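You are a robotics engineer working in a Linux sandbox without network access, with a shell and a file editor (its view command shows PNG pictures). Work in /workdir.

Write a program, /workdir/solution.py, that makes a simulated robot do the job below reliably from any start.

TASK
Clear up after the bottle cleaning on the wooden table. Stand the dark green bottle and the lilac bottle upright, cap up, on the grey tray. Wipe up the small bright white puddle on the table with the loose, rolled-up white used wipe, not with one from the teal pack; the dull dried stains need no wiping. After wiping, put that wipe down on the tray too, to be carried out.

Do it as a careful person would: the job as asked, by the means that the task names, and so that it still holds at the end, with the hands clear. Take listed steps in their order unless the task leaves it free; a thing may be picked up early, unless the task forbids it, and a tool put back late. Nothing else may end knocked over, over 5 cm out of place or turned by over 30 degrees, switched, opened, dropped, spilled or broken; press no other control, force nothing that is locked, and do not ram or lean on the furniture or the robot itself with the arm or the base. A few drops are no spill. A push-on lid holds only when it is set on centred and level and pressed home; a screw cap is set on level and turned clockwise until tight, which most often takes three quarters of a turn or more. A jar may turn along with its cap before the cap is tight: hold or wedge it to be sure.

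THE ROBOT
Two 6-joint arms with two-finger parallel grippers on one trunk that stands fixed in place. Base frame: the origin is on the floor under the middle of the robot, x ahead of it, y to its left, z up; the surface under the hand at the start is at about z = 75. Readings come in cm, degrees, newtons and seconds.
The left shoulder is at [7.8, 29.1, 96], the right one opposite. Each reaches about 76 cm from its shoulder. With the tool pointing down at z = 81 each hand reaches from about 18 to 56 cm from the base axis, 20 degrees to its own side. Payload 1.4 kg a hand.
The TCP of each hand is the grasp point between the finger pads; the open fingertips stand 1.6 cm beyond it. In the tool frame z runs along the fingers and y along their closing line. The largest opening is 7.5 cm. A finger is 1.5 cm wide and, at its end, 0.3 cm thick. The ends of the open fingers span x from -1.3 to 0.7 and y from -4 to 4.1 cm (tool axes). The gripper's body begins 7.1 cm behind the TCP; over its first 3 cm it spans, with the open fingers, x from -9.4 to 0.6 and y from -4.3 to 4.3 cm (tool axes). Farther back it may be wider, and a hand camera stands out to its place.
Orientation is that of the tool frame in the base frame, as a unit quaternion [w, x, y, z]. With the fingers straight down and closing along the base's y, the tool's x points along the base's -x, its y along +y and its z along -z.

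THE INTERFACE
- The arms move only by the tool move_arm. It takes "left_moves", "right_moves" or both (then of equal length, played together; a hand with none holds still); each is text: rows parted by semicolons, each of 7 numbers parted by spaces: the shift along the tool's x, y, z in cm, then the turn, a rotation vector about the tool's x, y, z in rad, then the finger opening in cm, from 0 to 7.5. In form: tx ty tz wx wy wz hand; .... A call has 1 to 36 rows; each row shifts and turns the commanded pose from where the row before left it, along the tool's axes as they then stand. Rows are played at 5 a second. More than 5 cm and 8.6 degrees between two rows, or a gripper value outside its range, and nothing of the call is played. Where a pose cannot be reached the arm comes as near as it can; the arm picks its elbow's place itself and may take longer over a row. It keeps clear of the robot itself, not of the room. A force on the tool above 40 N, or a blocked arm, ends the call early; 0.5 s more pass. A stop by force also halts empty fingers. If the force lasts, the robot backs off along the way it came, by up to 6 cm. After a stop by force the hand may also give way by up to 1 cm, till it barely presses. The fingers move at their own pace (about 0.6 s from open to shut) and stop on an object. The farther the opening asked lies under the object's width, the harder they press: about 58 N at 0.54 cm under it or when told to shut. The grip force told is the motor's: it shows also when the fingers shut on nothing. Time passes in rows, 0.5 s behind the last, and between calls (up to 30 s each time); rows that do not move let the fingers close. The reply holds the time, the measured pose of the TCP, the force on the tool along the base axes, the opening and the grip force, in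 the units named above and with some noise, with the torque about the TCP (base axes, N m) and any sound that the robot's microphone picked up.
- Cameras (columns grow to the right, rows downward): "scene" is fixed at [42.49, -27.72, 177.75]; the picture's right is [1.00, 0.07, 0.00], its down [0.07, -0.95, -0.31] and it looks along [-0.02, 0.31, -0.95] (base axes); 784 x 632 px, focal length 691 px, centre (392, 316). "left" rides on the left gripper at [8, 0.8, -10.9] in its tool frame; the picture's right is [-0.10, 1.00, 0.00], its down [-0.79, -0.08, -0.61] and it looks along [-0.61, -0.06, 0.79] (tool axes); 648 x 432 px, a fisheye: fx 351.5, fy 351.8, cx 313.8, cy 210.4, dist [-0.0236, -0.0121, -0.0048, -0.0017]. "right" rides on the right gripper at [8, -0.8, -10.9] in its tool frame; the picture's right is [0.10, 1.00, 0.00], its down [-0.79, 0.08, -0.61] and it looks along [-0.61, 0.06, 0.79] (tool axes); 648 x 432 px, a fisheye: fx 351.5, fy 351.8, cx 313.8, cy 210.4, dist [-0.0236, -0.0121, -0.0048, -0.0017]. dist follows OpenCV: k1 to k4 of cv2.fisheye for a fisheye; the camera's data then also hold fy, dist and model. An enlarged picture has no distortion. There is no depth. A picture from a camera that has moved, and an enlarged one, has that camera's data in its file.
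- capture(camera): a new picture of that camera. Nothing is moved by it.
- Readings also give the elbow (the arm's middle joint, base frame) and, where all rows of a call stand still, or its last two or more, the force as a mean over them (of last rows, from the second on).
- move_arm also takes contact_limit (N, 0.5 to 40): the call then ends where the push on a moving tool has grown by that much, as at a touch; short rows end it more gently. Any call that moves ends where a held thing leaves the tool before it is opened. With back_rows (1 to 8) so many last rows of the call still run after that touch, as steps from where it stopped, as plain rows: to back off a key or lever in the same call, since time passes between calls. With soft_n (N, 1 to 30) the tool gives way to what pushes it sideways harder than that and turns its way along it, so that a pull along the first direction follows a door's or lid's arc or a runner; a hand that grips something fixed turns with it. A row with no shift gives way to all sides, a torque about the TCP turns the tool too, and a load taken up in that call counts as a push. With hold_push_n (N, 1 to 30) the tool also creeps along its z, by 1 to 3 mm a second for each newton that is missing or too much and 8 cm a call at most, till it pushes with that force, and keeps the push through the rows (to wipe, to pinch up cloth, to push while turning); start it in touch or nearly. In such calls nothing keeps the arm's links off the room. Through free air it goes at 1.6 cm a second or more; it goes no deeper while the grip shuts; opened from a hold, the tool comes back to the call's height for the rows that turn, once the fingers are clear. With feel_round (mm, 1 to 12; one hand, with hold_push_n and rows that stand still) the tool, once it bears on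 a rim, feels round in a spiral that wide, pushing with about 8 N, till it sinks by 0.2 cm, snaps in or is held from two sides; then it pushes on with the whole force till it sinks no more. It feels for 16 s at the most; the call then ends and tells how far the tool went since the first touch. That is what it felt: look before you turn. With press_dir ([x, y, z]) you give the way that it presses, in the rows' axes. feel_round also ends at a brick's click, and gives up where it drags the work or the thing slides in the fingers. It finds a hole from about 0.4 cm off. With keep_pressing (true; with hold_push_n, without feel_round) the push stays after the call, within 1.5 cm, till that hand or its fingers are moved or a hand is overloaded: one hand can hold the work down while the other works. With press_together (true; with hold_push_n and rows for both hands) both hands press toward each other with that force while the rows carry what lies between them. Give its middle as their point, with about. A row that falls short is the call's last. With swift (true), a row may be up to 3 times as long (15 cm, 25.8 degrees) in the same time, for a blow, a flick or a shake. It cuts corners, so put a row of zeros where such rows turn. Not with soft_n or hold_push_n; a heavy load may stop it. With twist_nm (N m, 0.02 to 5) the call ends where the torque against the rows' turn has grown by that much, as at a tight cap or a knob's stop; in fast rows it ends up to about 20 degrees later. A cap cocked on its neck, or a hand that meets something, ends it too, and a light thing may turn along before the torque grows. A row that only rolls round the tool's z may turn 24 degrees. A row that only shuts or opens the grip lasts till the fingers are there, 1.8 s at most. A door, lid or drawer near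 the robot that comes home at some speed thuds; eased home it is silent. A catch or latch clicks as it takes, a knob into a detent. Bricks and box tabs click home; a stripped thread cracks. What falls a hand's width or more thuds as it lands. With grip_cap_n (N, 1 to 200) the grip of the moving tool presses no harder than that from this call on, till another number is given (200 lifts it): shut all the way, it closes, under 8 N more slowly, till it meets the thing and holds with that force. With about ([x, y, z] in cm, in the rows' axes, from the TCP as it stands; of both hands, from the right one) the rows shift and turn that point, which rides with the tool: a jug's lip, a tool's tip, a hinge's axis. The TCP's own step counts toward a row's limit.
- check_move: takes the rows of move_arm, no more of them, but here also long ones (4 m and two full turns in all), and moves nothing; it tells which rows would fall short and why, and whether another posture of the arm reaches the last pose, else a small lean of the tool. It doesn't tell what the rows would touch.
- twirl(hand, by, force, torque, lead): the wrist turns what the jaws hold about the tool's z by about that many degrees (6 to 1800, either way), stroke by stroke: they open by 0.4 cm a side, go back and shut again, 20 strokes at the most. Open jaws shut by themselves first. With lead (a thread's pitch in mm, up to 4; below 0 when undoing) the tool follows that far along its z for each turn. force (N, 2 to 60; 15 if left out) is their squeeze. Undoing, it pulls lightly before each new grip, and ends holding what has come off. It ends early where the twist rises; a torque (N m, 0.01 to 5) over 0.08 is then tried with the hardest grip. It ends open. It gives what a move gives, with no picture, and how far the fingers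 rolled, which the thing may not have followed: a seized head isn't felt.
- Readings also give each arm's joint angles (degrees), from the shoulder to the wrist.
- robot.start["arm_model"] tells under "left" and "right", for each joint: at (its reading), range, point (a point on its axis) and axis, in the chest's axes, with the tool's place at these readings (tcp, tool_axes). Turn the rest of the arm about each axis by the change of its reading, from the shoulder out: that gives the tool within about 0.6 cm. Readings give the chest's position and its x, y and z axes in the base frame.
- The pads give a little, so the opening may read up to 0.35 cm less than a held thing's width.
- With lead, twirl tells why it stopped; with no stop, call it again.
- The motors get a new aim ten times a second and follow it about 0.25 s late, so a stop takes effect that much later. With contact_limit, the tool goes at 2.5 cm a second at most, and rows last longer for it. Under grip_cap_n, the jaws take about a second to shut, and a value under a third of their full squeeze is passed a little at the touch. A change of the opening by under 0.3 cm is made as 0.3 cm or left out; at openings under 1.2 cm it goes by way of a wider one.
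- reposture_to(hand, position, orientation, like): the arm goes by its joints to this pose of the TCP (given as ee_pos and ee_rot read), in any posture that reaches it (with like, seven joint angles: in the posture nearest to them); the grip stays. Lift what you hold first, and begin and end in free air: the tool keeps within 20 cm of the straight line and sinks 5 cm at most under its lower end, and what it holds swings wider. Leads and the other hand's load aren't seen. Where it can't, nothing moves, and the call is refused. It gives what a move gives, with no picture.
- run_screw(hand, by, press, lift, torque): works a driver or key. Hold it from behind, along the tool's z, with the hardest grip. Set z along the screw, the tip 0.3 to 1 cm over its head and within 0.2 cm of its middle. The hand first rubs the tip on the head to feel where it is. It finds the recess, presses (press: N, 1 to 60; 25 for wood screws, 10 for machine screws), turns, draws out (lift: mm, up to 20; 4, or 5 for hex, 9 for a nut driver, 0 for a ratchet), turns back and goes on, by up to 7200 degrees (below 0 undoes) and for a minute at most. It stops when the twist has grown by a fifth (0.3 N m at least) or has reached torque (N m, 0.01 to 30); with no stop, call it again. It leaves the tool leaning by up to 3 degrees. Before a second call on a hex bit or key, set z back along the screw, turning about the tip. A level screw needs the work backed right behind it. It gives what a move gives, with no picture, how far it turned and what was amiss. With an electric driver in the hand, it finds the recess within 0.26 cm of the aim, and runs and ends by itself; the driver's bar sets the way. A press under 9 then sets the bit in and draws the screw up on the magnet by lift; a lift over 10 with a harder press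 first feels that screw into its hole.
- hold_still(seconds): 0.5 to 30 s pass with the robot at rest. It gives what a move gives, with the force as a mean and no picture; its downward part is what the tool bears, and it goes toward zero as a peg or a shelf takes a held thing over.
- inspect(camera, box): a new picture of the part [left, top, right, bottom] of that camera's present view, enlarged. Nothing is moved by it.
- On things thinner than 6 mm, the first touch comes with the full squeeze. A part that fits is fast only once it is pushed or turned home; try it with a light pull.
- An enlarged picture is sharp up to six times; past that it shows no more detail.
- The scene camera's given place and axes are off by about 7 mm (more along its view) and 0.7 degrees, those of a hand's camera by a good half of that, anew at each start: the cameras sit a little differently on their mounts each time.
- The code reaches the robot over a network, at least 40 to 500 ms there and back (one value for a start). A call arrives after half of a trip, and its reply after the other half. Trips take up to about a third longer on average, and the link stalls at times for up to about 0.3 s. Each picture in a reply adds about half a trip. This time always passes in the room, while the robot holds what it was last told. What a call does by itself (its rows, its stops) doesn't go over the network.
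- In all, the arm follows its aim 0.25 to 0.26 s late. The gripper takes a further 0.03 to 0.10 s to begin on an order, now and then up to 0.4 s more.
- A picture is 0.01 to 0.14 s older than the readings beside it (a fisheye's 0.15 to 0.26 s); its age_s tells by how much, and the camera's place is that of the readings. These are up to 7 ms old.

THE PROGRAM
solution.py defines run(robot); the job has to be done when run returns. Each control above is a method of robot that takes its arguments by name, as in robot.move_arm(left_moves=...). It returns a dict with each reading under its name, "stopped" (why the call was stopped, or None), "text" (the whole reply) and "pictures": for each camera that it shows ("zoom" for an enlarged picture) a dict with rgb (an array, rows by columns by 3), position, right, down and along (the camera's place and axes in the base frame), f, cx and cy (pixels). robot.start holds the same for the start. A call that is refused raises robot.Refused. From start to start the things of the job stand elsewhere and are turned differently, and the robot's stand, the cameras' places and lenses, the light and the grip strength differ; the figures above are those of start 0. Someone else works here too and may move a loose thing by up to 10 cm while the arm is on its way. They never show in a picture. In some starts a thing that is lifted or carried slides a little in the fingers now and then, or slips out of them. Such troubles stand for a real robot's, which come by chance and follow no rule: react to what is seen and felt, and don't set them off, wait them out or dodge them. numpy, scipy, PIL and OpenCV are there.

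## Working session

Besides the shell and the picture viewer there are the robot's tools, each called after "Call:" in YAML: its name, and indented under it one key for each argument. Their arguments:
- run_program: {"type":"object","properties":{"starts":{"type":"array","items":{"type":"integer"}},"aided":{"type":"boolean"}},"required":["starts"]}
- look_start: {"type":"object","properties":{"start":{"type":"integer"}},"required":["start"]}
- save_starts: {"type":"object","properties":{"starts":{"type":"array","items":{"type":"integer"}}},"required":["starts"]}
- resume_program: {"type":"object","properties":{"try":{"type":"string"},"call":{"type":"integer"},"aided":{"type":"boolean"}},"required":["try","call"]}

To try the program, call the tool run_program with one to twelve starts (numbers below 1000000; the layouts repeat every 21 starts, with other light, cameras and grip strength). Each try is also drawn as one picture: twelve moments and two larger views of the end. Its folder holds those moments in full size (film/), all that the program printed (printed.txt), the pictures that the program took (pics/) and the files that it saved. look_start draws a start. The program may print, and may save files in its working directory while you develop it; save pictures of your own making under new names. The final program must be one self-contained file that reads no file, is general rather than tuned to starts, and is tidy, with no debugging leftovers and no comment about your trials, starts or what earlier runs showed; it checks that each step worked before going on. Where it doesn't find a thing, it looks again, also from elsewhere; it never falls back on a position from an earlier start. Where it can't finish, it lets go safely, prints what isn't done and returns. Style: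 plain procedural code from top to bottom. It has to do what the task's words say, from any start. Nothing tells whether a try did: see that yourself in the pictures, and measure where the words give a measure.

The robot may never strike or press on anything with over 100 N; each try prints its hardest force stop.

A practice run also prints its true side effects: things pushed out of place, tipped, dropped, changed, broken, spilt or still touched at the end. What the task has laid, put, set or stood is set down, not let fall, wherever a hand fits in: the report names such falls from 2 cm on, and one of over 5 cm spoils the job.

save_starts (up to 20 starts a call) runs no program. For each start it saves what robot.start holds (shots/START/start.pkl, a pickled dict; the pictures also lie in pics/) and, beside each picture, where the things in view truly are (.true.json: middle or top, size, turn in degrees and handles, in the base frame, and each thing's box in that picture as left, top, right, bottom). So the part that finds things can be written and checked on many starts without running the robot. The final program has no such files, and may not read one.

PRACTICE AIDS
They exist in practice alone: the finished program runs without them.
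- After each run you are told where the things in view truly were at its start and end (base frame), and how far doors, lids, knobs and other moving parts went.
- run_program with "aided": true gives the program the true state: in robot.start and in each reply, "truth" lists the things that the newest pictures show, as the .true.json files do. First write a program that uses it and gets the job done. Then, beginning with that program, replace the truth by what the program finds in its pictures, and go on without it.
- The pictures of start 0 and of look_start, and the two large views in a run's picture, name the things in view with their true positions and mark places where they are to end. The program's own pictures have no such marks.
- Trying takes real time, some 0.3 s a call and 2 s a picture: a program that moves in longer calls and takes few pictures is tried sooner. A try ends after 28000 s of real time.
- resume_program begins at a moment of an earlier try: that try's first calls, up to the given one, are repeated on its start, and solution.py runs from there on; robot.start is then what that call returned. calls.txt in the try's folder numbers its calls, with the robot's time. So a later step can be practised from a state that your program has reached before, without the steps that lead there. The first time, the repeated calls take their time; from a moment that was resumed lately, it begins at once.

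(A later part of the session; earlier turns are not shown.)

Call:
run_program:
  starts: [16,17,18,20,24,25,26,27,28,29,30,31]
  aided: true

```text
start 16: the program ran to its end; ended at 251 s after 139 calls; force stops 0; side effects: none; picture: runs/016_start16/film.png
truly, at the start (base frame, cm): dark green bottle middle [44.7, 36.4, 77.0], turned -150.0 degrees; tray top [56.6, 0.0, 75.4], turned 45.0 degrees; lilac bottle middle [37.9, 29.5, 82.3], turned 132.0 degrees; used wet wipe middle [22.5, 22.7, 75.9], its own corners [[17.8, 20.5, 76.6], [19.8, 21.0, 76.5], [19.5, 22.3, 75.1], [17.1, 21.5, 75.4]], 11% lying open; lilac bottle's flip lid middle [37.9, 29.6, 89.9], turned to -0.0 degrees (shut 0.0, open 150.0); dark green bottle's flip lid middle [40.5, 43.5, 77.0], turned to -0.0 degrees (shut 0.0, open 150.0); dark red bottle's flip lid middle [36.2, 60.8, 91.2], turned to -0.0 degrees (shut 0.0, open 150.0); dark red bottle middle [36.1, 60.9, 83.0], turned 31.0 degrees; bottle tray middle [56.6, 0.0, 76.1], turned 45.0 degrees; white bottle's flip lid middle [36.8, 76.1, 87.7], turned to -0.0 degrees (shut 0.0, open 150.0); white bottle middle [36.8, 76.1, 81.2], turned 39.0 degrees
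truly, at the end (base frame, cm): dark green bottle middle [61.1, -4.2, 83.4], turned 69.0 degrees; tray top [56.6, 0.0, 75.4], turned 45.0 degrees; lilac bottle middle [56.4, 8.0, 82.7], turned 36.0 degrees; used wet wipe middle [22.5, 22.7, 75.9], its own corners [[17.8, 20.5, 76.6], [19.8, 21.0, 76.5], [19.5, 22.3, 75.1], [17.1, 21.5, 75.4]], 11% lying open; lilac bottle's flip lid middle [56.4, 8.0, 90.3], turned to -0.0 degrees (shut 0.0, open 150.0); dark green bottle's flip lid middle [61.1, -4.2, 91.6], turned to -0.0 degrees (shut 0.0, open 150.0); bottle tray middle [56.6, 0.0, 76.1], turned 45.0 degrees
truly, parts that move: lilac bottle's flip lid turns from 0 (shut) to 150 (open) degrees: -0 at the start, -0 to -0 on the way, -0 at the end; dark green bottle's flip lid turns from 0 (shut) to 150 (open) degrees: -0 at the start, -0 to -0 on the way, -0 at the end; dark red bottle's flip lid turns from 0 (shut) to 150 (open) degrees: -0 at the start, -0 to -0 on the way, -0 at the end; white bottle's flip lid turns from 0 (shut) to 150 (open) degrees: -0 at the start, -0 to -0 on the way, -0 at the end

start 17: the program ran to its end; ended at 212 s after 134 calls; force stops 0; side effects: none; picture: runs/016_start17/film.png
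truly, at the start (base frame, cm): dark green bottle middle [57.3, 19.1, 77.0], turned 166.0 degrees; tray top [42.7, -10.8, 75.4], turned 173.0 degrees; lilac bottle middle [55.4, 37.9, 82.3], turned 53.0 degrees; used wet wipe middle [32.0, 25.2, 75.9], its own corners [[27.1, 26.9, 76.6], [28.8, 25.8, 76.5], [29.5, 27.0, 75.1], [27.2, 28.1, 75.4]], 11% lying open; bottle tray middle [42.7, -10.8, 76.1], turned 173.0 degrees; lilac bottle's flip lid middle [55.4, 37.9, 89.9], turned to -0.0 degrees (shut 0.0, open 150.0); dark green bottle's flip lid middle [59.4, 27.1, 77.0], turned to -0.0 degrees (shut 0.0, open 150.0); dark red bottle's flip lid middle [68.6, 42.5, 91.2], turned to -0.0 degrees (shut 0.0, open 150.0)
truly, at the end (base frame, cm): dark green bottle middle [42.6, -16.9, 83.4], turned 45.0 degrees; tray top [42.7, -10.8, 75.4], turned 173.0 degrees; lilac bottle middle [54.4, -12.6, 82.7], turned 59.0 degrees; used wet wipe middle [32.0, 25.2, 75.9], its own corners [[27.1, 26.9, 76.6], [28.8, 25.8, 76.5], [29.5, 27.0, 75.1], [27.2, 28.1, 75.4]], 11% lying open; dark green bottle's flip lid middle [42.6, -16.9, 91.6], turned to -0.0 degrees (shut 0.0, open 150.0); lilac bottle's flip lid middle [54.5, -12.6, 90.3], turned to -0.0 degrees (shut 0.0, open 150.0); bottle tray middle [42.7, -10.8, 76.1], turned 173.0 degrees; small trash bin middle [53.0, -45.0, 83.1], turned -60.0 degrees
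truly, parts that move: lilac bottle's flip lid turns from 0 (shut) to 150 (open) degrees: -0 at the start, -0 to -0 on the way, -0 at the end; dark green bottle's flip lid turns from 0 (shut) to 150 (open) degrees: -0 at the start, -0 to -0 on the way, -0 at the end; dark red bottle's flip lid turns from 0 (shut) to 150 (open) degrees: -0 at the start, -0 to -0 on the way, -0 at the end; white bottle's flip lid turns from 0 (shut) to 150 (open) degrees: -0 at the start, -0 to -0 on the way, -0 at the end; beige bottle's flip lid turns from 0 (shut) to 150 (open) degrees: -0 at the start, -0 to -0 on the way, -0 at the end

start 18: the program ran to its end; ended at 188 s after 144 calls; force stops 0; side effects: none; picture: runs/016_start18/film.png
truly, at the start (base frame, cm): dark green bottle middle [57.3, 19.1, 77.0], turned 166.0 degrees; tray top [41.4, -12.5, 75.4], turned -7.0 degrees; lilac bottle middle [52.0, 35.1, 82.3], turned 35.0 degrees; used wet wipe middle [32.0, 25.2, 75.9], its own corners [[27.1, 26.9, 76.6], [28.8, 25.8, 76.5], [29.5, 27.0, 75.1], [27.2, 28.1, 75.4]], 11% lying open; bottle tray middle [41.4, -12.5, 76.1], turned -7.0 degrees; lilac bottle's flip lid middle [52.0, 35.1, 89.9], turned to -0.0 degrees (shut 0.0, open 150.0); dark green bottle's flip lid middle [59.4, 27.1, 77.0], turned to -0.0 degrees (shut 0.0, open 150.0)
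truly, at the end (base frame, cm): dark green bottle middle [41.2, -18.6, 83.4], turned 47.0 degrees; tray top [41.4, -12.5, 75.4], turned -7.0 degrees; lilac bottle middle [53.4, -14.5, 82.7], turned 38.0 degrees; used wet wipe middle [32.0, 25.2, 75.9], its own corners [[27.1, 26.9, 76.6], [28.8, 25.8, 76.5], [29.5, 27.0, 75.1], [27.2, 28.1, 75.4]], 11% lying open; dark green bottle's flip lid middle [41.2, -18.7, 91.6], turned to -0.0 degrees (shut 0.0, open 150.0); lilac bottle's flip lid middle [53.4, -14.5, 90.3], turned to -0.0 degrees (shut 0.0, open 150.0); bottle tray middle [41.4, -12.5, 76.1], turned -7.0 degrees; small trash bin middle [53.0, -45.0, 83.1], turned -60.0 degrees
truly, parts that move: lilac bottle's flip lid turns from 0 (shut) to 150 (open) degrees: -0 at the start, -0 to -0 on the way, -0 at the end; dark green bottle's flip lid turns from 0 (shut) to 150 (open) degrees: -0 at the start, -0 to -0 on the way, -0 at the end; dark red bottle's flip lid turns from 0 (shut) to 150 (open) degrees: -0 at the start, -0 to -0 on the way, -0 at the end; white bottle's flip lid turns from 0 (shut) to 150 (open) degrees: -0 at the start, -0 to -0 on the way, -0 at the end; beige bottle's flip lid turns from 0 (shut) to 150 (open) degrees: -0 at the start, -0 to -0 on the way, -0 at the end

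start 20: the program ran to its end; ended at 200 s after 156 calls; force stops 0; side effects: none; picture: runs/016_start20/film.png
truly, at the start (base frame, cm): dark green bottle middle [57.3, 14.1, 77.0], turned 166.0 degrees; tray top [47.4, -19.3, 75.4], turned -5.0 degrees; lilac bottle middle [50.3, 32.8, 82.3], turned 167.0 degrees; used wet wipe middle [32.0, 20.2, 75.9], its own corners [[27.1, 21.9, 76.6], [28.8, 20.8, 76.5], [29.5, 22.0, 75.1], [27.2, 23.1, 75.4]], 11% lying open; lilac bottle's flip lid middle [50.3, 32.8, 89.9], turned to -0.0 degrees (shut 0.0, open 150.0); bottle tray middle [47.4, -19.3, 76.1], turned -5.0 degrees; dark green bottle's flip lid middle [59.4, 22.1, 77.0], turned to -0.0 degrees (shut 0.0, open 150.0)
truly, at the end (base frame, cm): dark green bottle middle [62.3, -11.6, 83.4], turned 37.0 degrees; tray top [47.4, -19.3, 75.4], turned -5.0 degrees; lilac bottle middle [47.6, -16.5, 82.7], turned 53.0 degrees; used wet wipe middle [32.0, 20.2, 75.9], its own corners [[27.1, 21.9, 76.6], [28.8, 20.8, 76.5], [29.5, 22.0, 75.1], [27.2, 23.1, 75.4]], 11% lying open; lilac bottle's flip lid middle [47.6, -16.5, 90.3], turned to -0.0 degrees (shut 0.0, open 150.0); bottle tray middle [47.4, -19.3, 76.1], turned -5.0 degrees; dark green bottle's flip lid middle [62.3, -11.6, 91.6], turned to -0.0 degrees (shut 0.0, open 150.0); small trash bin middle [53.0, -50.0, 83.1], turned -60.0 degrees
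truly, parts that move: lilac bottle's flip lid turns from 0 (shut) to 150 (open) degrees: -0 at the start, -0 to -0 on the way, -0 at the end; dark green bottle's flip lid turns from 0 (shut) to 150 (open) degrees: -0 at the start, -0 to -0 on the way, -0 at the end; dark red bottle's flip lid turns from 0 (shut) to 150 (open) degrees: -0 at the start, -0 to -0 on the way, -0 at the end; white bottle's flip lid turns from 0 (shut) to 150 (open) degrees: -0 at the start, -0 to -0 on the way, -0 at the end; beige bottle's flip lid turns from 0 (shut) to 150 (open) degrees: -0 at the start, -0 to -0 on the way, -0 at the end

start 24: the program ran to its end; ended at 195 s after 136 calls; force stops 0; side effects: none; picture: runs/016_start24/film.png
truly, at the start (base frame, cm): dark green bottle middle [57.3, 24.1, 77.0], turned 166.0 degrees; tray top [41.9, -7.1, 75.4], turned 166.0 degrees; lilac bottle middle [47.8, 39.8, 82.3], turned -69.0 degrees; used wet wipe middle [32.0, 30.2, 75.9], its own corners [[27.1, 31.9, 76.6], [28.8, 30.8, 76.5], [29.5, 32.0, 75.1], [27.2, 33.1, 75.4]], 11% lying open; lilac bottle's flip lid middle [47.8, 39.8, 89.9], turned to -0.0 degrees (shut 0.0, open 150.0); bottle tray middle [41.9, -7.1, 76.1], turned 166.0 degrees; dark green bottle's flip lid middle [59.4, 32.1, 77.0], turned to -0.0 degrees (shut 0.0, open 150.0); dark red bottle's flip lid middle [68.6, 47.5, 91.2], turned to -0.0 degrees (shut 0.0, open 150.0)
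truly, at the end (base frame, cm): dark green bottle middle [37.8, -15.3, 83.4], turned 28.0 degrees; tray top [41.9, -7.1, 75.4], turned 166.0 degrees; lilac bottle middle [49.5, -3.5, 82.7], turned -136.0 degrees; used wet wipe middle [32.0, 30.2, 75.9], its own corners [[27.1, 31.9, 76.6], [28.8, 30.8, 76.5], [29.5, 32.0, 75.1], [27.2, 33.1, 75.4]], 11% lying open; dark green bottle's flip lid middle [37.8, -15.3, 91.6], turned to -0.0 degrees (shut 0.0, open 150.0); lilac bottle's flip lid middle [49.5, -3.5, 90.3], turned to -0.0 degrees (shut 0.0, open 150.0); bottle tray middle [41.9, -7.1, 76.1], turned 166.0 degrees; small trash bin middle [53.0, -40.0, 83.1], turned -60.0 degrees
truly, parts that move: lilac bottle's flip lid turns from 0 (shut) to 150 (open) degrees: -0 at the start, -0 to -0 on the way, -0 at the end; dark green bottle's flip lid turns from 0 (shut) to 150 (open) degrees: -0 at the start, -0 to -0 on the way, -0 at the end; dark red bottle's flip lid turns from 0 (shut) to 150 (open) degrees: -0 at the start, -0 to -0 on the way, -0 at the end; white bottle's flip lid turns from 0 (shut) to 150 (open) degrees: -0 at the start, -0 to -0 on the way, -0 at the end

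start 25: the program ran to its end; ended at 219 s after 157 calls; force stops 6, the hardest at 56 N; side effects: none; picture: runs/016_start25/film.png
truly, at the start (base frame, cm): dark green bottle middle [57.3, 14.1, 77.0], turned 166.0 degrees; tray top [40.0, -20.0, 75.4], turned 0.0 degrees; lilac bottle middle [45.7, 12.6, 82.3], turned -87.0 degrees; used wet wipe middle [32.0, 20.2, 75.9], its own corners [[27.1, 21.9, 76.6], [28.8, 20.8, 76.5], [29.5, 22.0, 75.1], [27.2, 23.1, 75.4]], 11% lying open; lilac bottle's flip lid middle [45.7, 12.6, 89.9], turned to -0.0 degrees (shut 0.0, open 150.0); bottle tray middle [40.0, -20.0, 76.1], turned 0.0 degrees; dark green bottle's flip lid middle [59.4, 22.1, 77.0], turned to -0.0 degrees (shut 0.0, open 150.0); dark red bottle's flip lid middle [68.6, 37.5, 91.2], turned to -0.0 degrees (shut 0.0, open 150.0); dark red bottle middle [68.6, 37.5, 83.0], turned -14.0 degrees
truly, at the end (base frame, cm): dark green bottle middle [34.9, -28.4, 83.4], turned 33.0 degrees; tray top [40.0, -20.0, 75.4], turned 0.0 degrees; lilac bottle middle [45.8, -14.2, 82.7], turned -143.0 degrees; used wet wipe middle [32.0, 20.2, 75.9], its own corners [[27.1, 21.9, 76.6], [28.8, 20.8, 76.5], [29.5, 22.0, 75.1], [27.2, 23.1, 75.4]], 11% lying open; lilac bottle's flip lid middle [45.8, -14.1, 90.3], turned to -0.0 degrees (shut 0.0, open 150.0); dark green bottle's flip lid middle [35.0, -28.4, 91.6], turned to -0.0 degrees (shut 0.0, open 150.0); bottle tray middle [40.0, -20.0, 76.1], turned 0.0 degrees; small trash bin middle [53.0, -50.0, 83.1], turned -60.0 degrees
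truly, parts that move: lilac bottle's flip lid turns from 0 (shut) to 150 (open) degrees: -0 at the start, -0 to -0 on the way, -0 at the end; dark green bottle's flip lid turns from 0 (shut) to 150 (open) degrees: -0 at the start, -0 to -0 on the way, -0 at the end; dark red bottle's flip lid turns from 0 (shut) to 150 (open) degrees: -0 at the start, -0 to -0 on the way, -0 at the end; white bottle's flip lid turns from 0 (shut) to 150 (open) degrees: -0 at the start, -0 to -0 on the way, -0 at the end
Trouble: the hand is held back

start 26: the program ran to its end; ended at 210 s after 145 calls; force stops 0; side effects: none; picture: runs/016_start26/film.png
truly, at the start (base frame, cm): dark green bottle middle [57.3, 9.1, 77.0], turned 166.0 degrees; tray top [40.0, -25.0, 75.4], turned 0.0 degrees; lilac bottle middle [40.9, 20.8, 82.3], turned -20.0 degrees; used wet wipe middle [32.0, 15.2, 75.9], its own corners [[27.1, 16.9, 76.6], [28.8, 15.8, 76.5], [29.5, 17.0, 75.1], [27.2, 18.1, 75.4]], 11% lying open; lilac bottle's flip lid middle [40.9, 20.8, 89.9], turned to -0.0 degrees (shut 0.0, open 150.0); bottle tray middle [40.0, -25.0, 76.1], turned 0.0 degrees; dark green bottle's flip lid middle [59.4, 17.1, 77.0], turned to -0.0 degrees (shut 0.0, open 150.0); small trash bin middle [53.0, -55.0, 83.1], turned -60.0 degrees
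truly, at the end (base frame, cm): dark green bottle middle [46.2, -28.5, 83.4], turned 58.0 degrees; tray top [40.0, -25.0, 75.4], turned 0.0 degrees; lilac bottle middle [42.7, -16.3, 82.7], turned -150.0 degrees; used wet wipe middle [32.0, 15.2, 75.9], its own corners [[27.1, 16.9, 76.6], [28.8, 15.8, 76.5], [29.5, 17.0, 75.1], [27.2, 18.1, 75.4]], 11% lying open; dark green bottle's flip lid middle [46.2, -28.5, 91.6], turned to -0.0 degrees (shut 0.0, open 150.0); lilac bottle's flip lid middle [42.7, -16.3, 90.3], turned to -0.0 degrees (shut 0.0, open 150.0); bottle tray middle [40.0, -25.0, 76.1], turned 0.0 degrees; small trash bin middle [53.0, -55.0, 83.1], turned -60.0 degrees
truly, parts that move: lilac bottle's flip lid turns from 0 (shut) to 150 (open) degrees: -0 at the start, -0 to -0 on the way, -0 at the end; dark green bottle's flip lid turns from 0 (shut) to 150 (open) degrees: -0 at the start, -0 to -0 on the way, -0 at the end; dark red bottle's flip lid turns from 0 (shut) to 150 (open) degrees: -0 at the start, -0 to -0 on the way, -0 at the end; white bottle's flip lid turns from 0 (shut) to 150 (open) degrees: -0 at the start, -0 to -0 on the way, -0 at the end
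Trouble: no grasp is found for the green bottle
Trouble: no grasp is found for the green bottle

start 27: the program ran to its end; ended at 210 s after 137 calls; force stops 0; side effects: none; picture: runs/016_start27/film.png
truly, at the start (base frame, cm): dark green bottle middle [57.3, 14.1, 77.0], turned 166.0 degrees; tray top [40.0, -20.0, 75.4], turned 0.0 degrees; lilac bottle middle [39.2, 34.5, 82.3], turned -55.0 degrees; used wet wipe middle [32.0, 20.2, 75.9], its own corners [[27.1, 21.9, 76.6], [28.8, 20.8, 76.5], [29.5, 22.0, 75.1], [27.2, 23.1, 75.4]], 11% lying open; lilac bottle's flip lid middle [39.2, 34.5, 89.9], turned to -0.0 degrees (shut 0.0, open 150.0); bottle tray middle [40.0, -20.0, 76.1], turned 0.0 degrees; dark green bottle's flip lid middle [59.4, 22.1, 77.0], turned to -0.0 degrees (shut 0.0, open 150.0); dark red bottle's flip lid middle [68.6, 37.5, 91.2], turned to -0.0 degrees (shut 0.0, open 150.0); dark red bottle middle [68.6, 37.5, 83.0], turned -14.0 degrees
truly, at the end (base frame, cm): dark green bottle middle [46.2, -23.2, 83.4], turned 60.0 degrees; tray top [40.0, -20.0, 75.4], turned 0.0 degrees; lilac bottle middle [32.4, -26.6, 82.7], turned -162.0 degrees; used wet wipe middle [32.0, 20.2, 75.9], its own corners [[27.1, 21.9, 76.6], [28.8, 20.8, 76.5], [29.5, 22.0, 75.1], [27.2, 23.1, 75.4]], 11% lying open; lilac bottle's flip lid middle [32.4, -26.6, 90.3], turned to -0.0 degrees (shut 0.0, open 150.0); dark green bottle's flip lid middle [46.2, -23.2, 91.6], turned to -0.0 degrees (shut 0.0, open 150.0); bottle tray middle [40.0, -20.0, 76.1], turned 0.0 degrees; small trash bin middle [53.0, -50.0, 83.1], turned -60.0 degrees
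truly, parts that move: lilac bottle's flip lid turns from 0 (shut) to 150 (open) degrees: -0 at the start, -0 to -0 on the way, -0 at the end; dark green bottle's flip lid turns from 0 (shut) to 150 (open) degrees: -0 at the start, -0 to -0 on the way, -0 at the end; dark red bottle's flip lid turns from 0 (shut) to 150 (open) degrees: -0 at the start, -0 to -0 on the way, -0 at the end; white bottle's flip lid turns from 0 (shut) to 150 (open) degrees: -0 at the start, -0 to -0 on the way, -0 at the end

start 28: the program ran to its end; ended at 188 s after 137 calls; force stops 0; side effects: none; picture: runs/016_start28/film.png
truly, at the start (base frame, cm): dark green bottle middle [57.3, 14.1, 77.0], turned 166.0 degrees; tray top [44.6, -16.0, 75.4], turned -8.0 degrees; lilac bottle middle [42.4, 31.9, 82.3], turned -7.0 degrees; used wet wipe middle [32.0, 20.2, 75.9], its own corners [[27.1, 21.9, 76.6], [28.8, 20.8, 76.5], [29.5, 22.0, 75.1], [27.2, 23.1, 75.4]], 11% lying open; lilac bottle's flip lid middle [42.4, 31.9, 89.9], turned to -0.0 degrees (shut 0.0, open 150.0); bottle tray middle [44.6, -16.0, 76.1], turned -8.0 degrees
truly, at the end (base frame, cm): dark green bottle middle [53.9, -14.1, 83.4], turned 78.0 degrees; tray top [44.6, -16.0, 75.4], turned -8.0 degrees; lilac bottle middle [35.7, -20.7, 82.7], turned -143.0 degrees; used wet wipe middle [32.0, 20.2, 75.9], its own corners [[27.1, 21.9, 76.6], [28.8, 20.8, 76.5], [29.5, 22.0, 75.1], [27.2, 23.1, 75.4]], 11% lying open; lilac bottle's flip lid middle [35.6, -20.6, 90.3], turned to -0.0 degrees (shut 0.0, open 150.0); dark green bottle's flip lid middle [53.9, -14.1, 91.6], turned to -0.0 degrees (shut 0.0, open 150.0); bottle tray middle [44.6, -16.0, 76.1], turned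 -8.0 degrees; small trash bin middle [53.0, -50.0, 83.1], turned -60.0 degrees
truly, parts that move: lilac bottle's flip lid turns from 0 (shut) to 150 (open) degrees: -0 at the start, -0 to -0 on the way, -0 at the end; dark green bottle's flip lid turns from 0 (shut) to 150 (open) degrees: -0 at the start, -0 to -0 on the way, -0 at the end; dark red bottle's flip lid turns from 0 (shut) to 150 (open) degrees: -0 at the start, -0 to -0 on the way, -0 at the end; white bottle's flip lid turns from 0 (shut) to 150 (open) degrees: -0 at the start, -0 to -0 on the way, -0 at the end; beige bottle's flip lid turns from 0 (shut) to 150 (open) degrees: -0 at the start, -0 to -0 on the way, -0 at the end

start 29: the program ran to its end; ended at 199 s after 142 calls; force stops 0; side effects: none; picture: runs/016_start29/film.png
truly, at the start (base frame, cm): dark green bottle middle [57.3, 14.1, 77.0], turned 166.0 degrees; tray top [40.0, -20.0, 75.4], turned 0.0 degrees; lilac bottle middle [39.5, 32.6, 82.3], turned 66.0 degrees; used wet wipe middle [32.0, 20.2, 75.9], its own corners [[27.1, 21.9, 76.6], [28.8, 20.8, 76.5], [29.5, 22.0, 75.1], [27.2, 23.1, 75.4]], 11% lying open; lilac bottle's flip lid middle [39.5, 32.6, 89.9], turned to -0.0 degrees (shut 0.0, open 150.0); bottle tray middle [40.0, -20.0, 76.1], turned 0.0 degrees; dark green bottle's flip lid middle [59.4, 22.1, 77.0], turned to -0.0 degrees (shut 0.0, open 150.0); dark red bottle's flip lid middle [68.6, 37.5, 91.2], turned to -0.0 degrees (shut 0.0, open 150.0); dark red bottle middle [68.6, 37.5, 83.0], turned -14.0 degrees
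truly, at the end (base frame, cm): dark green bottle middle [48.7, -22.9, 83.4], turned 60.0 degrees; tray top [40.0, -20.0, 75.4], turned 0.0 degrees; lilac bottle middle [31.9, -25.6, 82.7], turned 16.0 degrees; used wet wipe middle [32.0, 20.2, 75.9], its own corners [[27.1, 21.9, 76.6], [28.8, 20.8, 76.5], [29.5, 22.0, 75.1], [27.2, 23.1, 75.4]], 11% lying open; lilac bottle's flip lid middle [31.9, -25.6, 90.3], turned to -0.0 degrees (shut 0.0, open 150.0); dark green bottle's flip lid middle [48.7, -22.9, 91.6], turned to -0.0 degrees (shut 0.0, open 150.0); bottle tray middle [40.0, -20.0, 76.1], turned 0.0 degrees; small trash bin middle [53.0, -50.0, 83.1], turned -60.0 degrees
truly, parts that move: lilac bottle's flip lid turns from 0 (shut) to 150 (open) degrees: -0 at the start, -0 to -0 on the way, -0 at the end; dark green bottle's flip lid turns from 0 (shut) to 150 (open) degrees: -0 at the start, -0 to -0 on the way, -0 at the end; dark red bottle's flip lid turns from 0 (shut) to 150 (open) degrees: -0 at the start, -0 to -0 on the way, -0 at the end; white bottle's flip lid turns from 0 (shut) to 150 (open) degrees: -0 at the start, -0 to -0 on the way, -0 at the end; beige bottle's flip lid turns from 0 (shut) to 150 (open) degrees: -0 at the start, -0 to -0 on the way, -0 at the end

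start 30: the program ran to its end; ended at 225 s after 140 calls; force stops 0; side effects: none; picture: runs/016_start30/film.png
truly, at the start (base frame, cm): dark green bottle middle [57.3, 14.1, 77.0], turned 166.0 degrees; tray top [51.5, -20.9, 75.4], turned 179.0 degrees; lilac bottle middle [47.0, 15.0, 82.3], turned 150.0 degrees; used wet wipe middle [32.0, 20.2, 75.9], its own corners [[27.1, 21.9, 76.6], [28.8, 20.8, 76.5], [29.5, 22.0, 75.1], [27.2, 23.1, 75.4]], 11% lying open; bottle tray middle [51.5, -20.9, 76.1], turned 179.0 degrees; lilac bottle's flip lid middle [47.0, 15.0, 89.9], turned to -0.0 degrees (shut 0.0, open 150.0); dark red bottle's flip lid middle [68.6, 37.5, 91.2], turned to -0.0 degrees (shut 0.0, open 150.0)
truly, at the end (base frame, cm): dark green bottle middle [40.9, -27.0, 83.4], turned 20.0 degrees; tray top [51.5, -20.9, 75.4], turned 179.0 degrees; lilac bottle middle [52.0, -15.3, 82.7], turned 38.0 degrees; used wet wipe middle [32.0, 20.2, 75.9], its own corners [[27.1, 21.9, 76.6], [28.8, 20.8, 76.5], [29.5, 22.0, 75.1], [27.2, 23.1, 75.4]], 11% lying open; dark green bottle's flip lid middle [40.9, -27.0, 91.6], turned to -0.0 degrees (shut 0.0, open 150.0); lilac bottle's flip lid middle [52.0, -15.3, 90.3], turned to -0.0 degrees (shut 0.0, open 150.0); bottle tray middle [51.5, -20.9, 76.1], turned 179.0 degrees; small trash bin middle [53.0, -50.0, 83.1], turned -60.0 degrees
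truly, parts that move: lilac bottle's flip lid turns from 0 (shut) to 150 (open) degrees: -0 at the start, -0 to -0 on the way, -0 at the end; dark red bottle's flip lid turns from 0 (shut) to 150 (open) degrees: -0 at the start, -0 to -0 on the way, -0 at the end; dark green bottle's flip lid turns from 0 (shut) to 150 (open) degrees: -0 at the start, -0 to -0 on the way, -0 at the end; white bottle's flip lid turns from 0 (shut) to 150 (open) degrees: -0 at the start, -0 to -0 on the way, -0 at the end; beige bottle's flip lid turns from 0 (shut) to 150 (open) degrees: -0 at the start, -0 to -0 on the way, -0 at the end

start 31: the program ran to its end; ended at 188 s after 136 calls; force stops 0; side effects: none; picture: runs/016_start31/film.png
truly, at the start (base frame, cm): dark green bottle middle [57.3, 14.1, 77.0], turned 166.0 degrees; tray top [40.0, -20.0, 75.4], turned 0.0 degrees; lilac bottle middle [46.4, 33.6, 82.3], turned -160.0 degrees; used wet wipe middle [32.0, 20.2, 75.9], its own corners [[27.1, 21.9, 76.6], [28.8, 20.8, 76.5], [29.5, 22.0, 75.1], [27.2, 23.1, 75.4]], 11% lying open; lilac bottle's flip lid middle [46.4, 33.6, 89.9], turned to -0.0 degrees (shut 0.0, open 150.0); bottle tray middle [40.0, -20.0, 76.1], turned 0.0 degrees; dark green bottle's flip lid middle [59.4, 22.1, 77.0], turned to -0.0 degrees (shut 0.0, open 150.0); dark red bottle's flip lid middle [68.6, 37.5, 91.2], turned to -0.0 degrees (shut 0.0, open 150.0); dark red bottle middle [68.6, 37.5, 83.0], turned -14.0 degrees
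truly, at the end (base frame, cm): dark green bottle middle [49.0, -20.5, 83.4], turned 75.0 degrees; tray top [40.0, -20.0, 75.4], turned 0.0 degrees; lilac bottle middle [32.1, -25.7, 82.7], turned -165.0 degrees; used wet wipe middle [32.0, 20.2, 75.9], its own corners [[27.1, 21.9, 76.6], [28.8, 20.8, 76.5], [29.5, 22.0, 75.1], [27.2, 23.1, 75.4]], 11% lying open; lilac bottle's flip lid middle [32.1, -25.7, 90.3], turned to -0.0 degrees (shut 0.0, open 150.0); dark green bottle's flip lid middle [49.1, -20.5, 91.6], turned to -0.0 degrees (shut 0.0, open 150.0); bottle tray middle [40.0, -20.0, 76.1], turned 0.0 degrees; small trash bin middle [53.0, -50.0, 83.1], turned -60.0 degrees
truly, parts that move: lilac bottle's flip lid turns from 0 (shut) to 150 (open) degrees: -0 at the start, -0 to -0 on the way, -0 at the end; dark green bottle's flip lid turns from 0 (shut) to 150 (open) degrees: -0 at the start, -0 to -0 on the way, -0 at the end; dark red bottle's flip lid turns from 0 (shut) to 150 (open) degrees: -0 at the start, -0 to -0 on the way, -0 at the end; white bottle's flip lid turns from 0 (shut) to 150 (open) degrees: -0 at the start, -0 to -0 on the way, -0 at the end
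```

```bash
cd /workdir && cut -c1-220 runs/016_start25/log.txt | sed -n '30,175p'
```

```text
 > pick_bottle lilac
  > travel
   #27 t44 n12 [35.71 12.7  93.28] F [-1.6  1.7  1.6] w 7.5 
  #28 t45 n1 [35.74 12.77 92.84] F [-1.3  0.5  4.5] w 7.5 
   #30 capture {'camera': 'left'}
   #31 capture {'camera': 'scene'}
   = keep_up False (0.1s)
  = last_look lilac P[43.46 12.64 75.  ] z[0. 0. 1.] y[-0.02  1.    0.  ] (4.5s)
  > creep
   #32 t48 n2 [36.84 12.6  91.14] F [-3.8  2.7 -1.4] w 7.5 
   #33 t49 n2 [38.12 12.6  90.16] F [-1.7  1.1  0.4] w 7.5 
   #34 t51 n2 [39.47 12.68 88.77] F [-2.2 -0.4 -0.6] w 7.5 
  > creep
   #35 t52 n2 [40.91 12.57 87.62] F [-3.4  0.3 -0.2] w 7.5 
   #36 t53 n2 [42.11 12.59 86.26] F [-2.9  2.6 -0.1] w 7.5 
   #37 t55 n2 [43.57 12.66 85.08] F [-3.7  1.4  0.5] w 7.5 
  #38 t56 n3 [43.66 12.55 85.15] F [-3.4  1.7 -0.5] w 5.79 
  #40 capture {'camera': 'left'}
  #41 capture {'camera': 'scene'}
  = keep_up False (0.1s)
  #42 t59 n5 [42.69 13.08 88.34] F [-0.7 -0.5 -6.2] w 5.79 
 > stand_bottle lilac
  > travel
   #43 t63 n13 [ 42.89 -13.03  91.45] F [-0.6  0.   0.4] w 5.76 
  #44 t63 n1 [ 42.9  -13.14  90.83] F [ 0.7 -0.9  0.4] w 5.76 
  #45 t64 n1 [ 42.75 -13.17  89.97] F [-1.3  1.8  0.9] w 5.76 
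  #47 capture {'camera': 'left'}
  #48 capture {'camera': 'scene'}
  = fit_held lilac P[ 0.12  0.12 10.2 ] z[ 0.72 -0.   -0.69] y[0. 1. 0.] (1.0s)
  HELD lilac change [-0.18  0.07 -0.05  1.11  0.64  0.01] mid [ 42.57 -13.08  87.87] tilt 1.4 true ([45.1, -13.2, 86.8], 1)
  = keep_up False (0.1s)
  #49 t68 n3 [ 43.24 -13.6   87.58] F [-1.4  1.8 -1.8] w 5.76 
  > touch_down
   #50 t69 n4 [ 43.25 -13.76  86.65] F [ 2.2 -1.8  0.8] w 5.76 
   #51 t71 n4 [ 43.38 -13.9   85.87] F [0.8 0.  0.5] w 5.76 
   #52 t72 n4 [ 43.55 -14.09  85.91] F [-0.1  0.9  3.4] w 5.76 
   #53 t74 n4 [ 43.59 -14.28  85.92] F [0.  0.9 3.3] w 5.76 
   #54 t74 n1 [ 43.59 -14.28  85.92] F [-5.   5.2  1.8] w 5.76 
   #55 t75 n1 [ 43.65 -14.19  85.9 ] F [-2.8  2.8  0.2] w 5.76 
   #56 t76 n1 [ 43.6  -14.13  85.9 ] F [-7.4  7.   0.2] w 5.76 
   #57 t77 n1 [ 43.54 -14.07  85.99] F [-2.9  3.3 -0.3] w 5.76 
   #58 t78 n1 [ 43.37 -14.03  86.  ] F [-4.6  5.1 -2.3] w 5.76 
  #60 capture {'camera': 'left'}
  #61 capture {'camera': 'scene'}
  = fit_held lilac P[ 0.14  0.13 10.19] z[ 0.73 -0.   -0.69] y[0. 1. 0.] (0.9s)
  HELD lilac change [-0.04  0.05  0.01  0.2   0.11 -0.  ] mid [ 43.24 -13.89  83.79] tilt 0.1 true ([45.7, -14.1, 82.7], 1)
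  > release
   #62 t81 n3 [ 43.34 -14.01  85.98] F [-0.3 -0.4 -0.8] w 6.36 
   #63 t83 n3 [ 43.45 -13.98  86.21] F [-3.1  3.1  0.1] w 7.44 
  > creep
   #64 t84 n3 [ 42.72 -12.96  87.49] F [ 4.5 -5.7 -0.2] w 7.44 
   #65 t85 n1 [ 42.6  -12.53  87.4 ] F [ 3.7 -5.2 -0.4] w 7.44 
   #66 t86 n3 [ 41.86 -11.29  89.4 ] F [ 6.9 -6.6 -0.4] w 7.44 
   #67 t87 n3 [41.19 -9.85 90.82] F [ 4.2 -5.2 -1.2] w 7.44 
   #68 t89 n3 [40.34 -8.44 92.38] F [ 3.6 -4.2  0.5] w 7.44 
   #69 t90 n3 [39.55 -7.01 93.85] F [ 3.8 -4.6 -0.1] w 7.44 
 > survey
  > travel
   #70 t94 n18 [ 20.26  41.17 103.6 ] F [1.  0.4 0.7] w 7.44 
  #71 capture {'camera': 'scene'}
  = find_tray P[ 37.5  -19.18   0.  ] z[0. 0. 1.] y[0.01 1.   0.  ] (0.1s)
   = find_bottle green P[56.47 20.56 76.99] z[-0.26 -0.97  0.  ] y[ 0.97 -0.26  0.  ] (0.3s)
  = follow_bottle green P[56.47 20.56 76.99] z[-0.26 -0.97  0.  ] y[ 0.97 -0.26  0.  ] (0.3s)
   = find_bottle lilac None (0.0s)
  = follow_bottle lilac None (0.1s)
  > travel
   #72 t99 n19 [ 26.95  -9.25 102.49] F [-1.   1.9 -0.7] w 7.44 
  #74 capture {'camera': 'left'}
  = find_bottle lilac P[ 43.14 -13.84  75.4 ] z[0. 0. 1.] y[0.96 0.29 0.  ] (0.5s)
  = find_wipe [29.45 20.57 76.2 ] 9.9x2.5 yaw 159 (0.1s)
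 TRUE [('dark gree', [57.3, 14.1, 77.0], 90), ('lilac bot', [45.8, -14.2, 82.7], 0), ('used wet ', [32.0, 20.2, 75.9], None)]
 = plan_bottle_grasp green P[0.  0.  7.5] z[ 0.88  0.14 -0.45] y[-0.16  0.99  0.  ] (0.7s)
 > pick_bottle green
  > travel
   #75 t105 n11 [50.63 11.73 88.03] F [-5.5  3.6 -0.2] w 7.44 
  #76 t106 n1 [50.36 12.24 87.16] F [ 7.  -7.1 -0.2] w 7.44 
  #77 t106 n1 [50.29 12.29 86.99] F [-0.9  1.9 -0.8] w 7.44 
  #78 t107 n1 [50.2  12.27 87.14] F [-2.  -0.1 -2.8] w 7.44 
  #79 t108 n1 [50.33 12.18 87.48] F [ 2.8 -3.2 -0.8] w 7.44 
   #81 capture {'camera': 'left'}
   #82 capture {'camera': 'scene'}
    = find_bottle lilac None (0.0s)
   = keep_up False (0.2s)
  = last_look green P[56.29 20.83 76.99] z[-0.2  -0.98  0.  ] y[ 0.98 -0.2   0.  ] (3.8s)
  #83 t111 n1 [50.97 12.16 89.  ] F [-10.9   7.5  -0.7] w 7.44 
  #84 t111 n1 [50.6  12.41 87.61] F [-8.   6.  -1.3] w 7.44 
  > creep
   #85 t113 n3 [51.74 11.72 86.15] F [-11.4   7.   -0.5] w 7.44 
   #86 t114 n3 [52.43 11.79 83.82] F [-10.2   5.9  -0.7] w 7.44 
   #87 t115 n1 [52.7  11.67 84.33] F [-8.9  6.3 -0.9] w 7.44 
   #88 t117 n2 [53.63 11.11 79.68] F [-7.2  4.6 -5.4] w 7.44 stopped in row 2 (left hand): the force on the tool passed its limit at 40 N (the readings are from after the stop); the commanded pose is now the measured one
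   #89 t119 n3 [54.01 10.83 83.9 ] F [-2.   2.2 -1.6] w 7.44 
   #90 t120 n1 [54.66 10.27 81.57] F [-1.3  1.6 -2.8] w 7.44 stopped in row 1 (left hand): the force on the tool passed its limit at 56 N (the readings are from after the stop); the commanded pose is now the measured one
   #91 t121 n1 [53.94 10.75 80.23] F [ 9.  -7.2 -1.7] w 7.44 stopped in row 1 (left hand): the force on the tool passed its limit at 40 N (the readings are from after the stop); the commanded pose is now the measured one
   #92 t122 n2 [53.64 10.95 79.69] F [-3.2  1.6 -3.4] w 7.44 stopped in row 2 (left hand): the force on the tool passed its limit at 40 N (the readings are from after the stop); the commanded pose is now the measured one
   !! creep the hand is held back
  !! pick_bottle the hand is held back
 > let_go
  #93 t124 n4 [53.37 10.69 79.35] F [-5.9  5.1 -2.5] w 7.44 stopped in row 3 (left hand): the force on the tool passed its limit at 40 N (the readings are from after the stop); the commanded pose is now the measured one
  #94 t126 n12 [55.03  9.55 86.51] F [-4.5  2.4 -3.6] w 7.44 stopped in row 11 (left hand): the force on the tool passed its limit at 40 N (the readings are from after the stop); the commanded pose is now the measured on
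 > survey
  > travel
   #95 t131 n19 [ 19.73  41.15 103.86] F [2.7 2.2 3. ] w 7.44 
  #96 capture {'camera': 'scene'}
  = find_tray P[ 37.53 -19.14   0.  ] z[0. 0. 1.] y[0.01 1.   0.  ] (0.2s)
   = find_bottle green P[50.55  7.86 76.99] z[0.42 0.91 0.  ] y[-0.91  0.42  0.  ] (0.3s)
  = follow_bottle green P[50.55  7.86 76.99] z[0.42 0.91 0.  ] y[-0.91  0.42  0.  ] (0.3s)
   = find_bottle lilac None (0.0s)
  = follow_bottle lilac None (0.1s)
  > travel
   #97 t136 n19 [ 27.15  -9.79 103.3 ] F [ 3.5 -6.2  3.8] w 7.44 
  #99 capture {'camera': 'left'}
  = find_bottle lilac P[ 43.15 -13.78  75.4 ] z[0. 0. 1.] y[-0.95 -0.32  0.  ] (0.4s)
  = find_wipe [29.46 20.56 76.2 ] 9.9x2.5 yaw 159 (0.1s)
 TRUE [('dark gree', [56.3, 14.6, 77.0], 90), ('lilac bot', [45.8, -14.2, 82.7], 0), ('used wet ', [32.0, 20.2, 75.9], None)]
 = plan_bottle_grasp green P[0. 0. 9.] z[ 0.93 -0.15 -0.34] y[0.16 0.99 0.  ] (0.7s)
 > pick_bottle green
  > travel
   #100 t143 n19 [51.74 18.86 87.93] F [-7.  -0.1  0.7] w 7.44 
  #101 t144 n1 [51.49 18.76 87.54] F [ 2.9 -0.2  0. ] w 7.44 
   #103 capture {'camera': 'left'}
   #104 capture {'camera': 'scene'}
    = find_bottle lilac None (0.0s)
   = keep_up False (0.2s)
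  = last_look green P[50.88  7.8  76.99] z[0.41 0.91 0.  ] y[-0.91  0.41  0.  ] (3.9s)
  #105 t146 n1 [51.66 18.74 87.59] F [5.4 0.3 0.8] w 7.44 
  > creep
   #106 t148 n2 [52.67 18.54 86.72] F [-7.   0.3 -1.4] w 7.44 
   #107 t149 n1 [52.74 18.44 86.42] F [6.2 0.4 1.2] w 7.44 
   #108 t150 n3 [53.72 18.32 84.4 ] F [-9.  -1.  -0.8] w 7.44 
   #109 t152 n2 [54.62 18.19 82.7 ] F [-9.4 -1.1  0.1] w 7.44 
  > creep
   #110 t153 n3 [54.69 16.97 81.08] F [8.5 0.6 0.5] w 7.44 
   #111 t155 n3 [54.56 15.99 78.87] F [2.8 0.9 1.4] w 7.44 
  > touch_down
   #112 t156 n4 [54.61 16.01 77.78] F [6.6 0.8 0.7] w 7.44 
   #113 t158 n4 [54.68 15.91 76.97] F [-5.9 -0.2  3.3] w 7.44 
   #114 t159 n4 [54.69 15.91 76.88] F [-3.5  1.5  4.1] w 7.44 
   #115 t160 n4 [54.68 15.89 76.9 ] F [-5.7  1.2  5.1] w 7.44 
   #116 t161 n1 [54.65 15.89 76.9 ] F [0.2 1.7 3.6] w 7.44 
   #117 t162 n1 [54.68 15.89 76.98] F [-5.4  1.5  2.8] w 7.44 
  #118 t164 n3 [54.77 15.81 76.86] F [4.2 0.8 2.4] w 5.85 
  #120 capture {'camera': 'left'}
  #121 capture {'camera': 'scene'}
   = find_bottle lilac None (0.0s)
  = keep_up False (0.2s)
```

```bash
cd /workdir && grep -v '^ *#' runs/016_start26/log.txt | grep -v 'creep\|travel\|touch_down\|release' | cut -c1-220
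```

```text
 > calibrate
 CAL 7 base [ 0.03  0.56  0.62  0.09  0.05 -0.08] off [ 0.11  0.67 -0.15  2.02  2.77  0.97] lens [ 0.21 -0.54 -0.38  0.01 -0.14 -1.27]
 > survey
  = find_tray P[ 39.78 -24.52   0.  ] z[0. 0. 1.] y[-0.02  1.    0.  ] (0.1s)
  = find_bottle green P[55.19  2.32 76.99] z[0.24 0.97 0.  ] y[-0.97  0.24  0.  ] (0.3s)
  = find_bottle lilac P[40.41 21.63 75.  ] z[0. 0. 1.] y[-0.96  0.29  0.  ] (0.3s)
  = find_wipe [31.  16.  76.2] 10.5x2.7 yaw 159 (0.1s)
  = find_puddle [34.81  5.82 75.  ] 4.8x3.8 yaw -159 (0.0s)
 TRUE [('dark gree', [57.3, 9.1, 77.0], 90), ('lilac bot', [40.9, 20.8, 82.3], 0), ('used wet ', [32.0, 15.2, 75.9], None)]
 = plan_bottle_grasp green P[0. 0. 9.] z[ 0.93 -0.1  -0.34] y[0.1  0.99 0.  ] (1.0s)
 > pick_bottle green
   = keep_up False (0.1s)
  = last_look green P[54.98  2.32 76.99] z[0.24 0.97 0.  ] y[-0.97  0.24  0.  ] (3.5s)
  = keep_up False (0.1s)
 > stand_bottle green
  = fit_held green P[-0.79  0.07  8.93] z[ 0.95 -0.09 -0.31] y[0.09 1.   0.  ] (1.0s)
  HELD green change [-0.13  0.09 -0.04  1.29  1.82  0.04] mid [ 44.9  -26.77  87.8 ] tilt 3.3 true ([44.9, -27.4, 86.9], 2)
  = keep_up False (0.1s)
  = fit_held green P[-0.79  0.09  8.92] z[ 0.95 -0.09 -0.29] y[0.09 1.   0.  ] (0.9s)
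  HELD green change [-0.18  0.11 -0.01  0.8   1.13 -0.01] mid [ 45.85 -27.62  84.44] tilt 0.9 true ([45.9, -28.3, 83.5], 3)
 > survey
  = find_tray P[ 39.82 -24.48   0.  ] z[0. 0. 1.] y[-0.01  1.    0.  ] (0.1s)
   = find_bottle green None (0.2s)
  = follow_bottle green None (0.3s)
  = find_bottle green P[ 46.02 -28.18  75.4 ] z[0. 0. 1.] y[-0.98 -0.21  0.  ] (0.4s)
   = find_bottle lilac P[40.44 21.63 75.  ] z[0. 0. 1.] y[-0.96  0.28  0.  ] (0.2s)
  = follow_bottle lilac P[40.44 21.63 75.  ] z[0. 0. 1.] y[-0.96  0.28  0.  ] (0.2s)
  = find_wipe [31.  16.  76.2] 10.6x2.7 yaw 159 (0.1s)
 TRUE [('dark gree', [46.2, -28.5, 83.4], 0), ('lilac bot', [40.9, 20.8, 82.3], 0), ('used wet ', [32.0, 15.2, 75.9], None)]
 = plan_bottle_grasp lilac P[ 0.  0. 11.] z[ 0.57  0.   -0.82] y[0. 1. 0.] (1.6s)
 > pick_bottle lilac
   = keep_up False (0.1s)
  = last_look lilac P[40.2  21.95 75.  ] z[0. 0. 1.] y[-0.94  0.33  0.  ] (3.6s)
  = keep_up False (0.1s)
 > stand_bottle lilac
  = fit_held lilac P[ 0.01  0.   10.91] z[ 0.57  0.   -0.82] y[-0.  1.  0.] (1.5s)
  HELD lilac change [ 0.01 -0.02 -0.01 -0.1  -0.05  0.  ] mid [ 42.06 -15.44  87.82] tilt 0.2 true ([42.3, -15.7, 87.0], 1)
  = keep_up False (0.1s)
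  = fit_held lilac P[-0.05  0.01 10.93] z[ 0.59  0.   -0.81] y[-0.  1.  0.] (1.0s)
  HELD lilac change [-0.09  0.15 -0.02  1.07  0.61 -0.  ] mid [ 42.46 -16.24  83.93] tilt 1.2 true ([42.8, -16.4, 83.1], 1)
 > survey
  = find_tray P[ 39.82 -24.51   0.  ] z[0. 0. 1.] y[-0.01  1.    0.  ] (0.1s)
   = find_bottle green None (0.3s)
  = follow_bottle green None (0.3s)
  = find_bottle green None (0.9s)
  = find_bottle green P[ 50.9  -41.86  75.  ] z[0. 0. 1.] y[-0.72 -0.69  0.  ] (0.5s)
   = find_bottle lilac P[ 42.58 -15.91  75.4 ] z[0. 0. 1.] y[-0.88 -0.47  0.  ] (0.3s)
  = follow_bottle lilac P[ 42.58 -15.91  75.4 ] z[0. 0. 1.] y[-0.88 -0.47  0.  ] (0.3s)
  = find_wipe [31.04 15.99 76.2 ] 10.5x2.7 yaw 159 (0.1s)
 TRUE [('dark gree', [46.2, -28.5, 83.4], 0), ('lilac bot', [42.7, -16.3, 82.7], 0), ('used wet ', [32.0, 15.2, 75.9], None)]
 = plan_bottle_grasp green None (0.0s)
 = plan_bottle_grasp green None (0.0s)
 = plan_bottle_grasp green None (0.0s)
 = plan_bottle_grasp green None (0.0s)
 = plan_shift green None (0.0s)
 > let_go
 > survey
  = find_tray P[ 39.81 -24.52   0.  ] z[0. 0. 1.] y[-0.01  1.    0.  ] (0.1s)
   = find_bottle green None (0.3s)
  = follow_bottle green None (0.3s)
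  = find_bottle green P[ 60.89 -36.52  75.4 ] z[0. 0. 1.] y[-0.59 -0.81  0.  ] (0.5s)
   = find_bottle lilac P[ 42.54 -15.94  75.4 ] z[0. 0. 1.] y[-0.91 -0.42  0.  ] (0.3s)
  = follow_bottle lilac P[ 42.54 -15.94  75.4 ] z[0. 0. 1.] y[-0.91 -0.42  0.  ] (0.3s)
  = find_wipe [30.99 16.   76.2 ] 10.6x2.7 yaw 159 (0.1s)
 TRUE [('dark gree', [46.2, -28.5, 83.4], 0), ('lilac bot', [42.7, -16.3, 82.7], 0), ('used wet ', [32.0, 15.2, 75.9], None)]
 = plan_bottle_grasp green None (0.0s)
 = plan_bottle_grasp green None (0.0s)
 = plan_bottle_grasp green None (0.0s)
 = plan_bottle_grasp green None (0.0s)
 = plan_shift green None (0.0s)
 > let_go
 > survey
  = find_tray P[ 39.78 -24.52   0.  ] z[0. 0. 1.] y[-0.01  1.    0.  ] (0.3s)
   = find_bottle green None (0.3s)
  = follow_bottle green None (0.3s)
  = find_bottle green P[ 46.04 -28.24  75.4 ] z[0. 0. 1.] y[-0.84 -0.55  0.  ] (0.4s)
   = find_bottle lilac P[ 42.54 -15.96  75.4 ] z[0. 0. 1.] y[-0.89 -0.46  0.  ] (0.3s)
  = follow_bottle lilac P[ 42.54 -15.96  75.4 ] z[0. 0. 1.] y[-0.89 -0.46  0.  ] (0.3s)
  = find_wipe [31.04 15.98 76.2 ] 10.5x2.7 yaw 159 (0.1s)
 TRUE [('dark gree', [46.2, -28.5, 83.4], 0), ('lilac bot', [42.7, -16.3, 82.7], 0), ('used wet ', [32.0, 15.2, 75.9], None)]
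 = find_wipe [31.04 15.98 76.2 ] 10.5x2.7 yaw 159 (0.1s)
 WIPE PLAN P[0. 0. 0.] z[-0.  0. -1.] y[-0. -1.  0.]
```

```bash
cd /workdir && head -30 runs/016_start25/log.txt | grep -v '^ *#' | cut -c1-200; ls runs/016_start25 runs/016_start25/pics | grep -v json | tr '\n' ' '; echo; ls runs/016_start26 runs/016_start26/pics | grep -v json | tr '\n' ' '; grep -n 'capture\|find_bottle green' runs/016_start26/log.txt | cut -c1-120 | tail -22
```

```text
 > calibrate
 CAL 7 base [-0.04 -0.4  -1.43 -0.09 -0.36 -0.  ] off [ 0.84  0.22 -0.72  4.42  2.74 -0.83] lens [ 0.23 -0.09 -0.36  0.14 -0.04  2.  ]
 > survey
  = find_tray P[ 37.46 -19.1    0.  ] z[0. 0. 1.] y[0. 1. 0.] (0.1s)
  = find_bottle green P[56.34 20.54 76.99] z[-0.25 -0.97  0.  ] y[ 0.97 -0.25  0.  ] (0.3s)
  = find_bottle lilac P[43.5 12.9 75. ] z[0. 0. 1.] y[-0.02  1.    0.  ] (0.3s)
  = find_wipe [29.45 20.57 76.2 ] 9.9x2.5 yaw 159 (0.1s)
  = find_puddle [33.1  10.55 75.  ] 4.6x3.6 yaw -159 (0.0s)
 TRUE [('dark gree', [57.3, 14.1, 77.0], 90), ('lilac bot', [45.7, 12.6, 82.3], 0), ('used wet ', [32.0, 20.2, 75.9], None)]
 = plan_bottle_grasp green None (0.0s)
 = plan_bottle_grasp lilac P[ 0.  0. 10.] z[ 0.71  0.   -0.71] y[0. 1. 0.] (0.1s)
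 > pick_bottle lilac
runs/016_start25: 01_arm.pkl 02_world.pkl 03_held.pkl 04_held.pkl 05_world.pkl 06_world.pkl 07_held.pkl 08_held.pkl 09_world.pkl calls.txt film film.png log.txt pics printed.txt solution.py  runs/016_start25/pics: 000_left.png 000_right.png 000_scene.png 003_scene.png 006_left.png 010_left.png 014_left.png 018_left.png 021_left.png 025_left.png 029_left.png 031_scene.png 036_left.png 037_scene.png 048_left.png 049_scene.png 056_left.png 057_scene.png 071_left.png 072_scene.png 084_scene.png 088_left.png 096_left.png 097_scene.png 114_scene.png 117_left.png 122_left.png 123_scene.png 141_left.png 142_scene.png 149_left.png 150_scene.png 162_left.png 163_scene.png 174_scene.png 177_left.png 180_left.png 
runs/016_start26: 01_arm.pkl 02_world.pkl 03_held.pkl 04_held.pkl 05_world.pkl 06_held.pkl 07_held.pkl 08_world.pkl 09_world.pkl 10_world.pkl calls.txt film film.png log.txt pics printed.txt solution.py  runs/016_start26/pics: 000_left.png 000_right.png 000_scene.png 003_scene.png 006_left.png 010_left.png 014_left.png 018_left.png 021_left.png 025_left.png 028_left.png 031_scene.png 037_left.png 038_scene.png 053_left.png 054_scene.png 059_left.png 060_scene.png 070_left.png 071_scene.png 085_scene.png 089_left.png 094_left.png 095_scene.png 113_left.png 114_scene.png 121_left.png 122_scene.png 136_left.png 137_scene.png 148_scene.png 151_left.png 155_left.png 157_scene.png 160_left.png 163_scene.png 166_left.png 107:   #79 capture {'camera': 'left'}
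108:   #80 capture {'camera': 'scene'}
127:  #96 capture {'camera': 'left'}
128:  #97 capture {'camera': 'scene'}
136:  #103 capture {'camera': 'left'}
137:  #104 capture {'camera': 'scene'}
153:  #117 capture {'camera': 'left'}
154:  #118 capture {'camera': 'scene'}
170:  #128 capture {'camera': 'scene'}
172:   = find_bottle green None (0.3s)
176:  #131 capture {'camera': 'left'}
177:  = find_bottle green None (0.9s)
180:  #134 capture {'camera': 'left'}
181:  = find_bottle green P[ 50.9  -41.86  75.  ] z[0. 0. 1.] y[-0.72 -0.69  0.  ] (0.5s)
195:  #136 capture {'camera': 'scene'}
197:   = find_bottle green None (0.3s)
201:  #139 capture {'camera': 'left'}
202:  = find_bottle green P[ 60.89 -36.52  75.4 ] z[0. 0. 1.] y[-0.59 -0.81  0.  ] (0.5s)
216:  #141 capture {'camera': 'scene'}
218:   = find_bottle green None (0.3s)
222:  #144 capture {'camera': 'left'}
223:  = find_bottle green P[ 46.04 -28.24  75.4 ] z[0. 0. 1.] y[-0.84 -0.55  0.  ] (0.4s)
```

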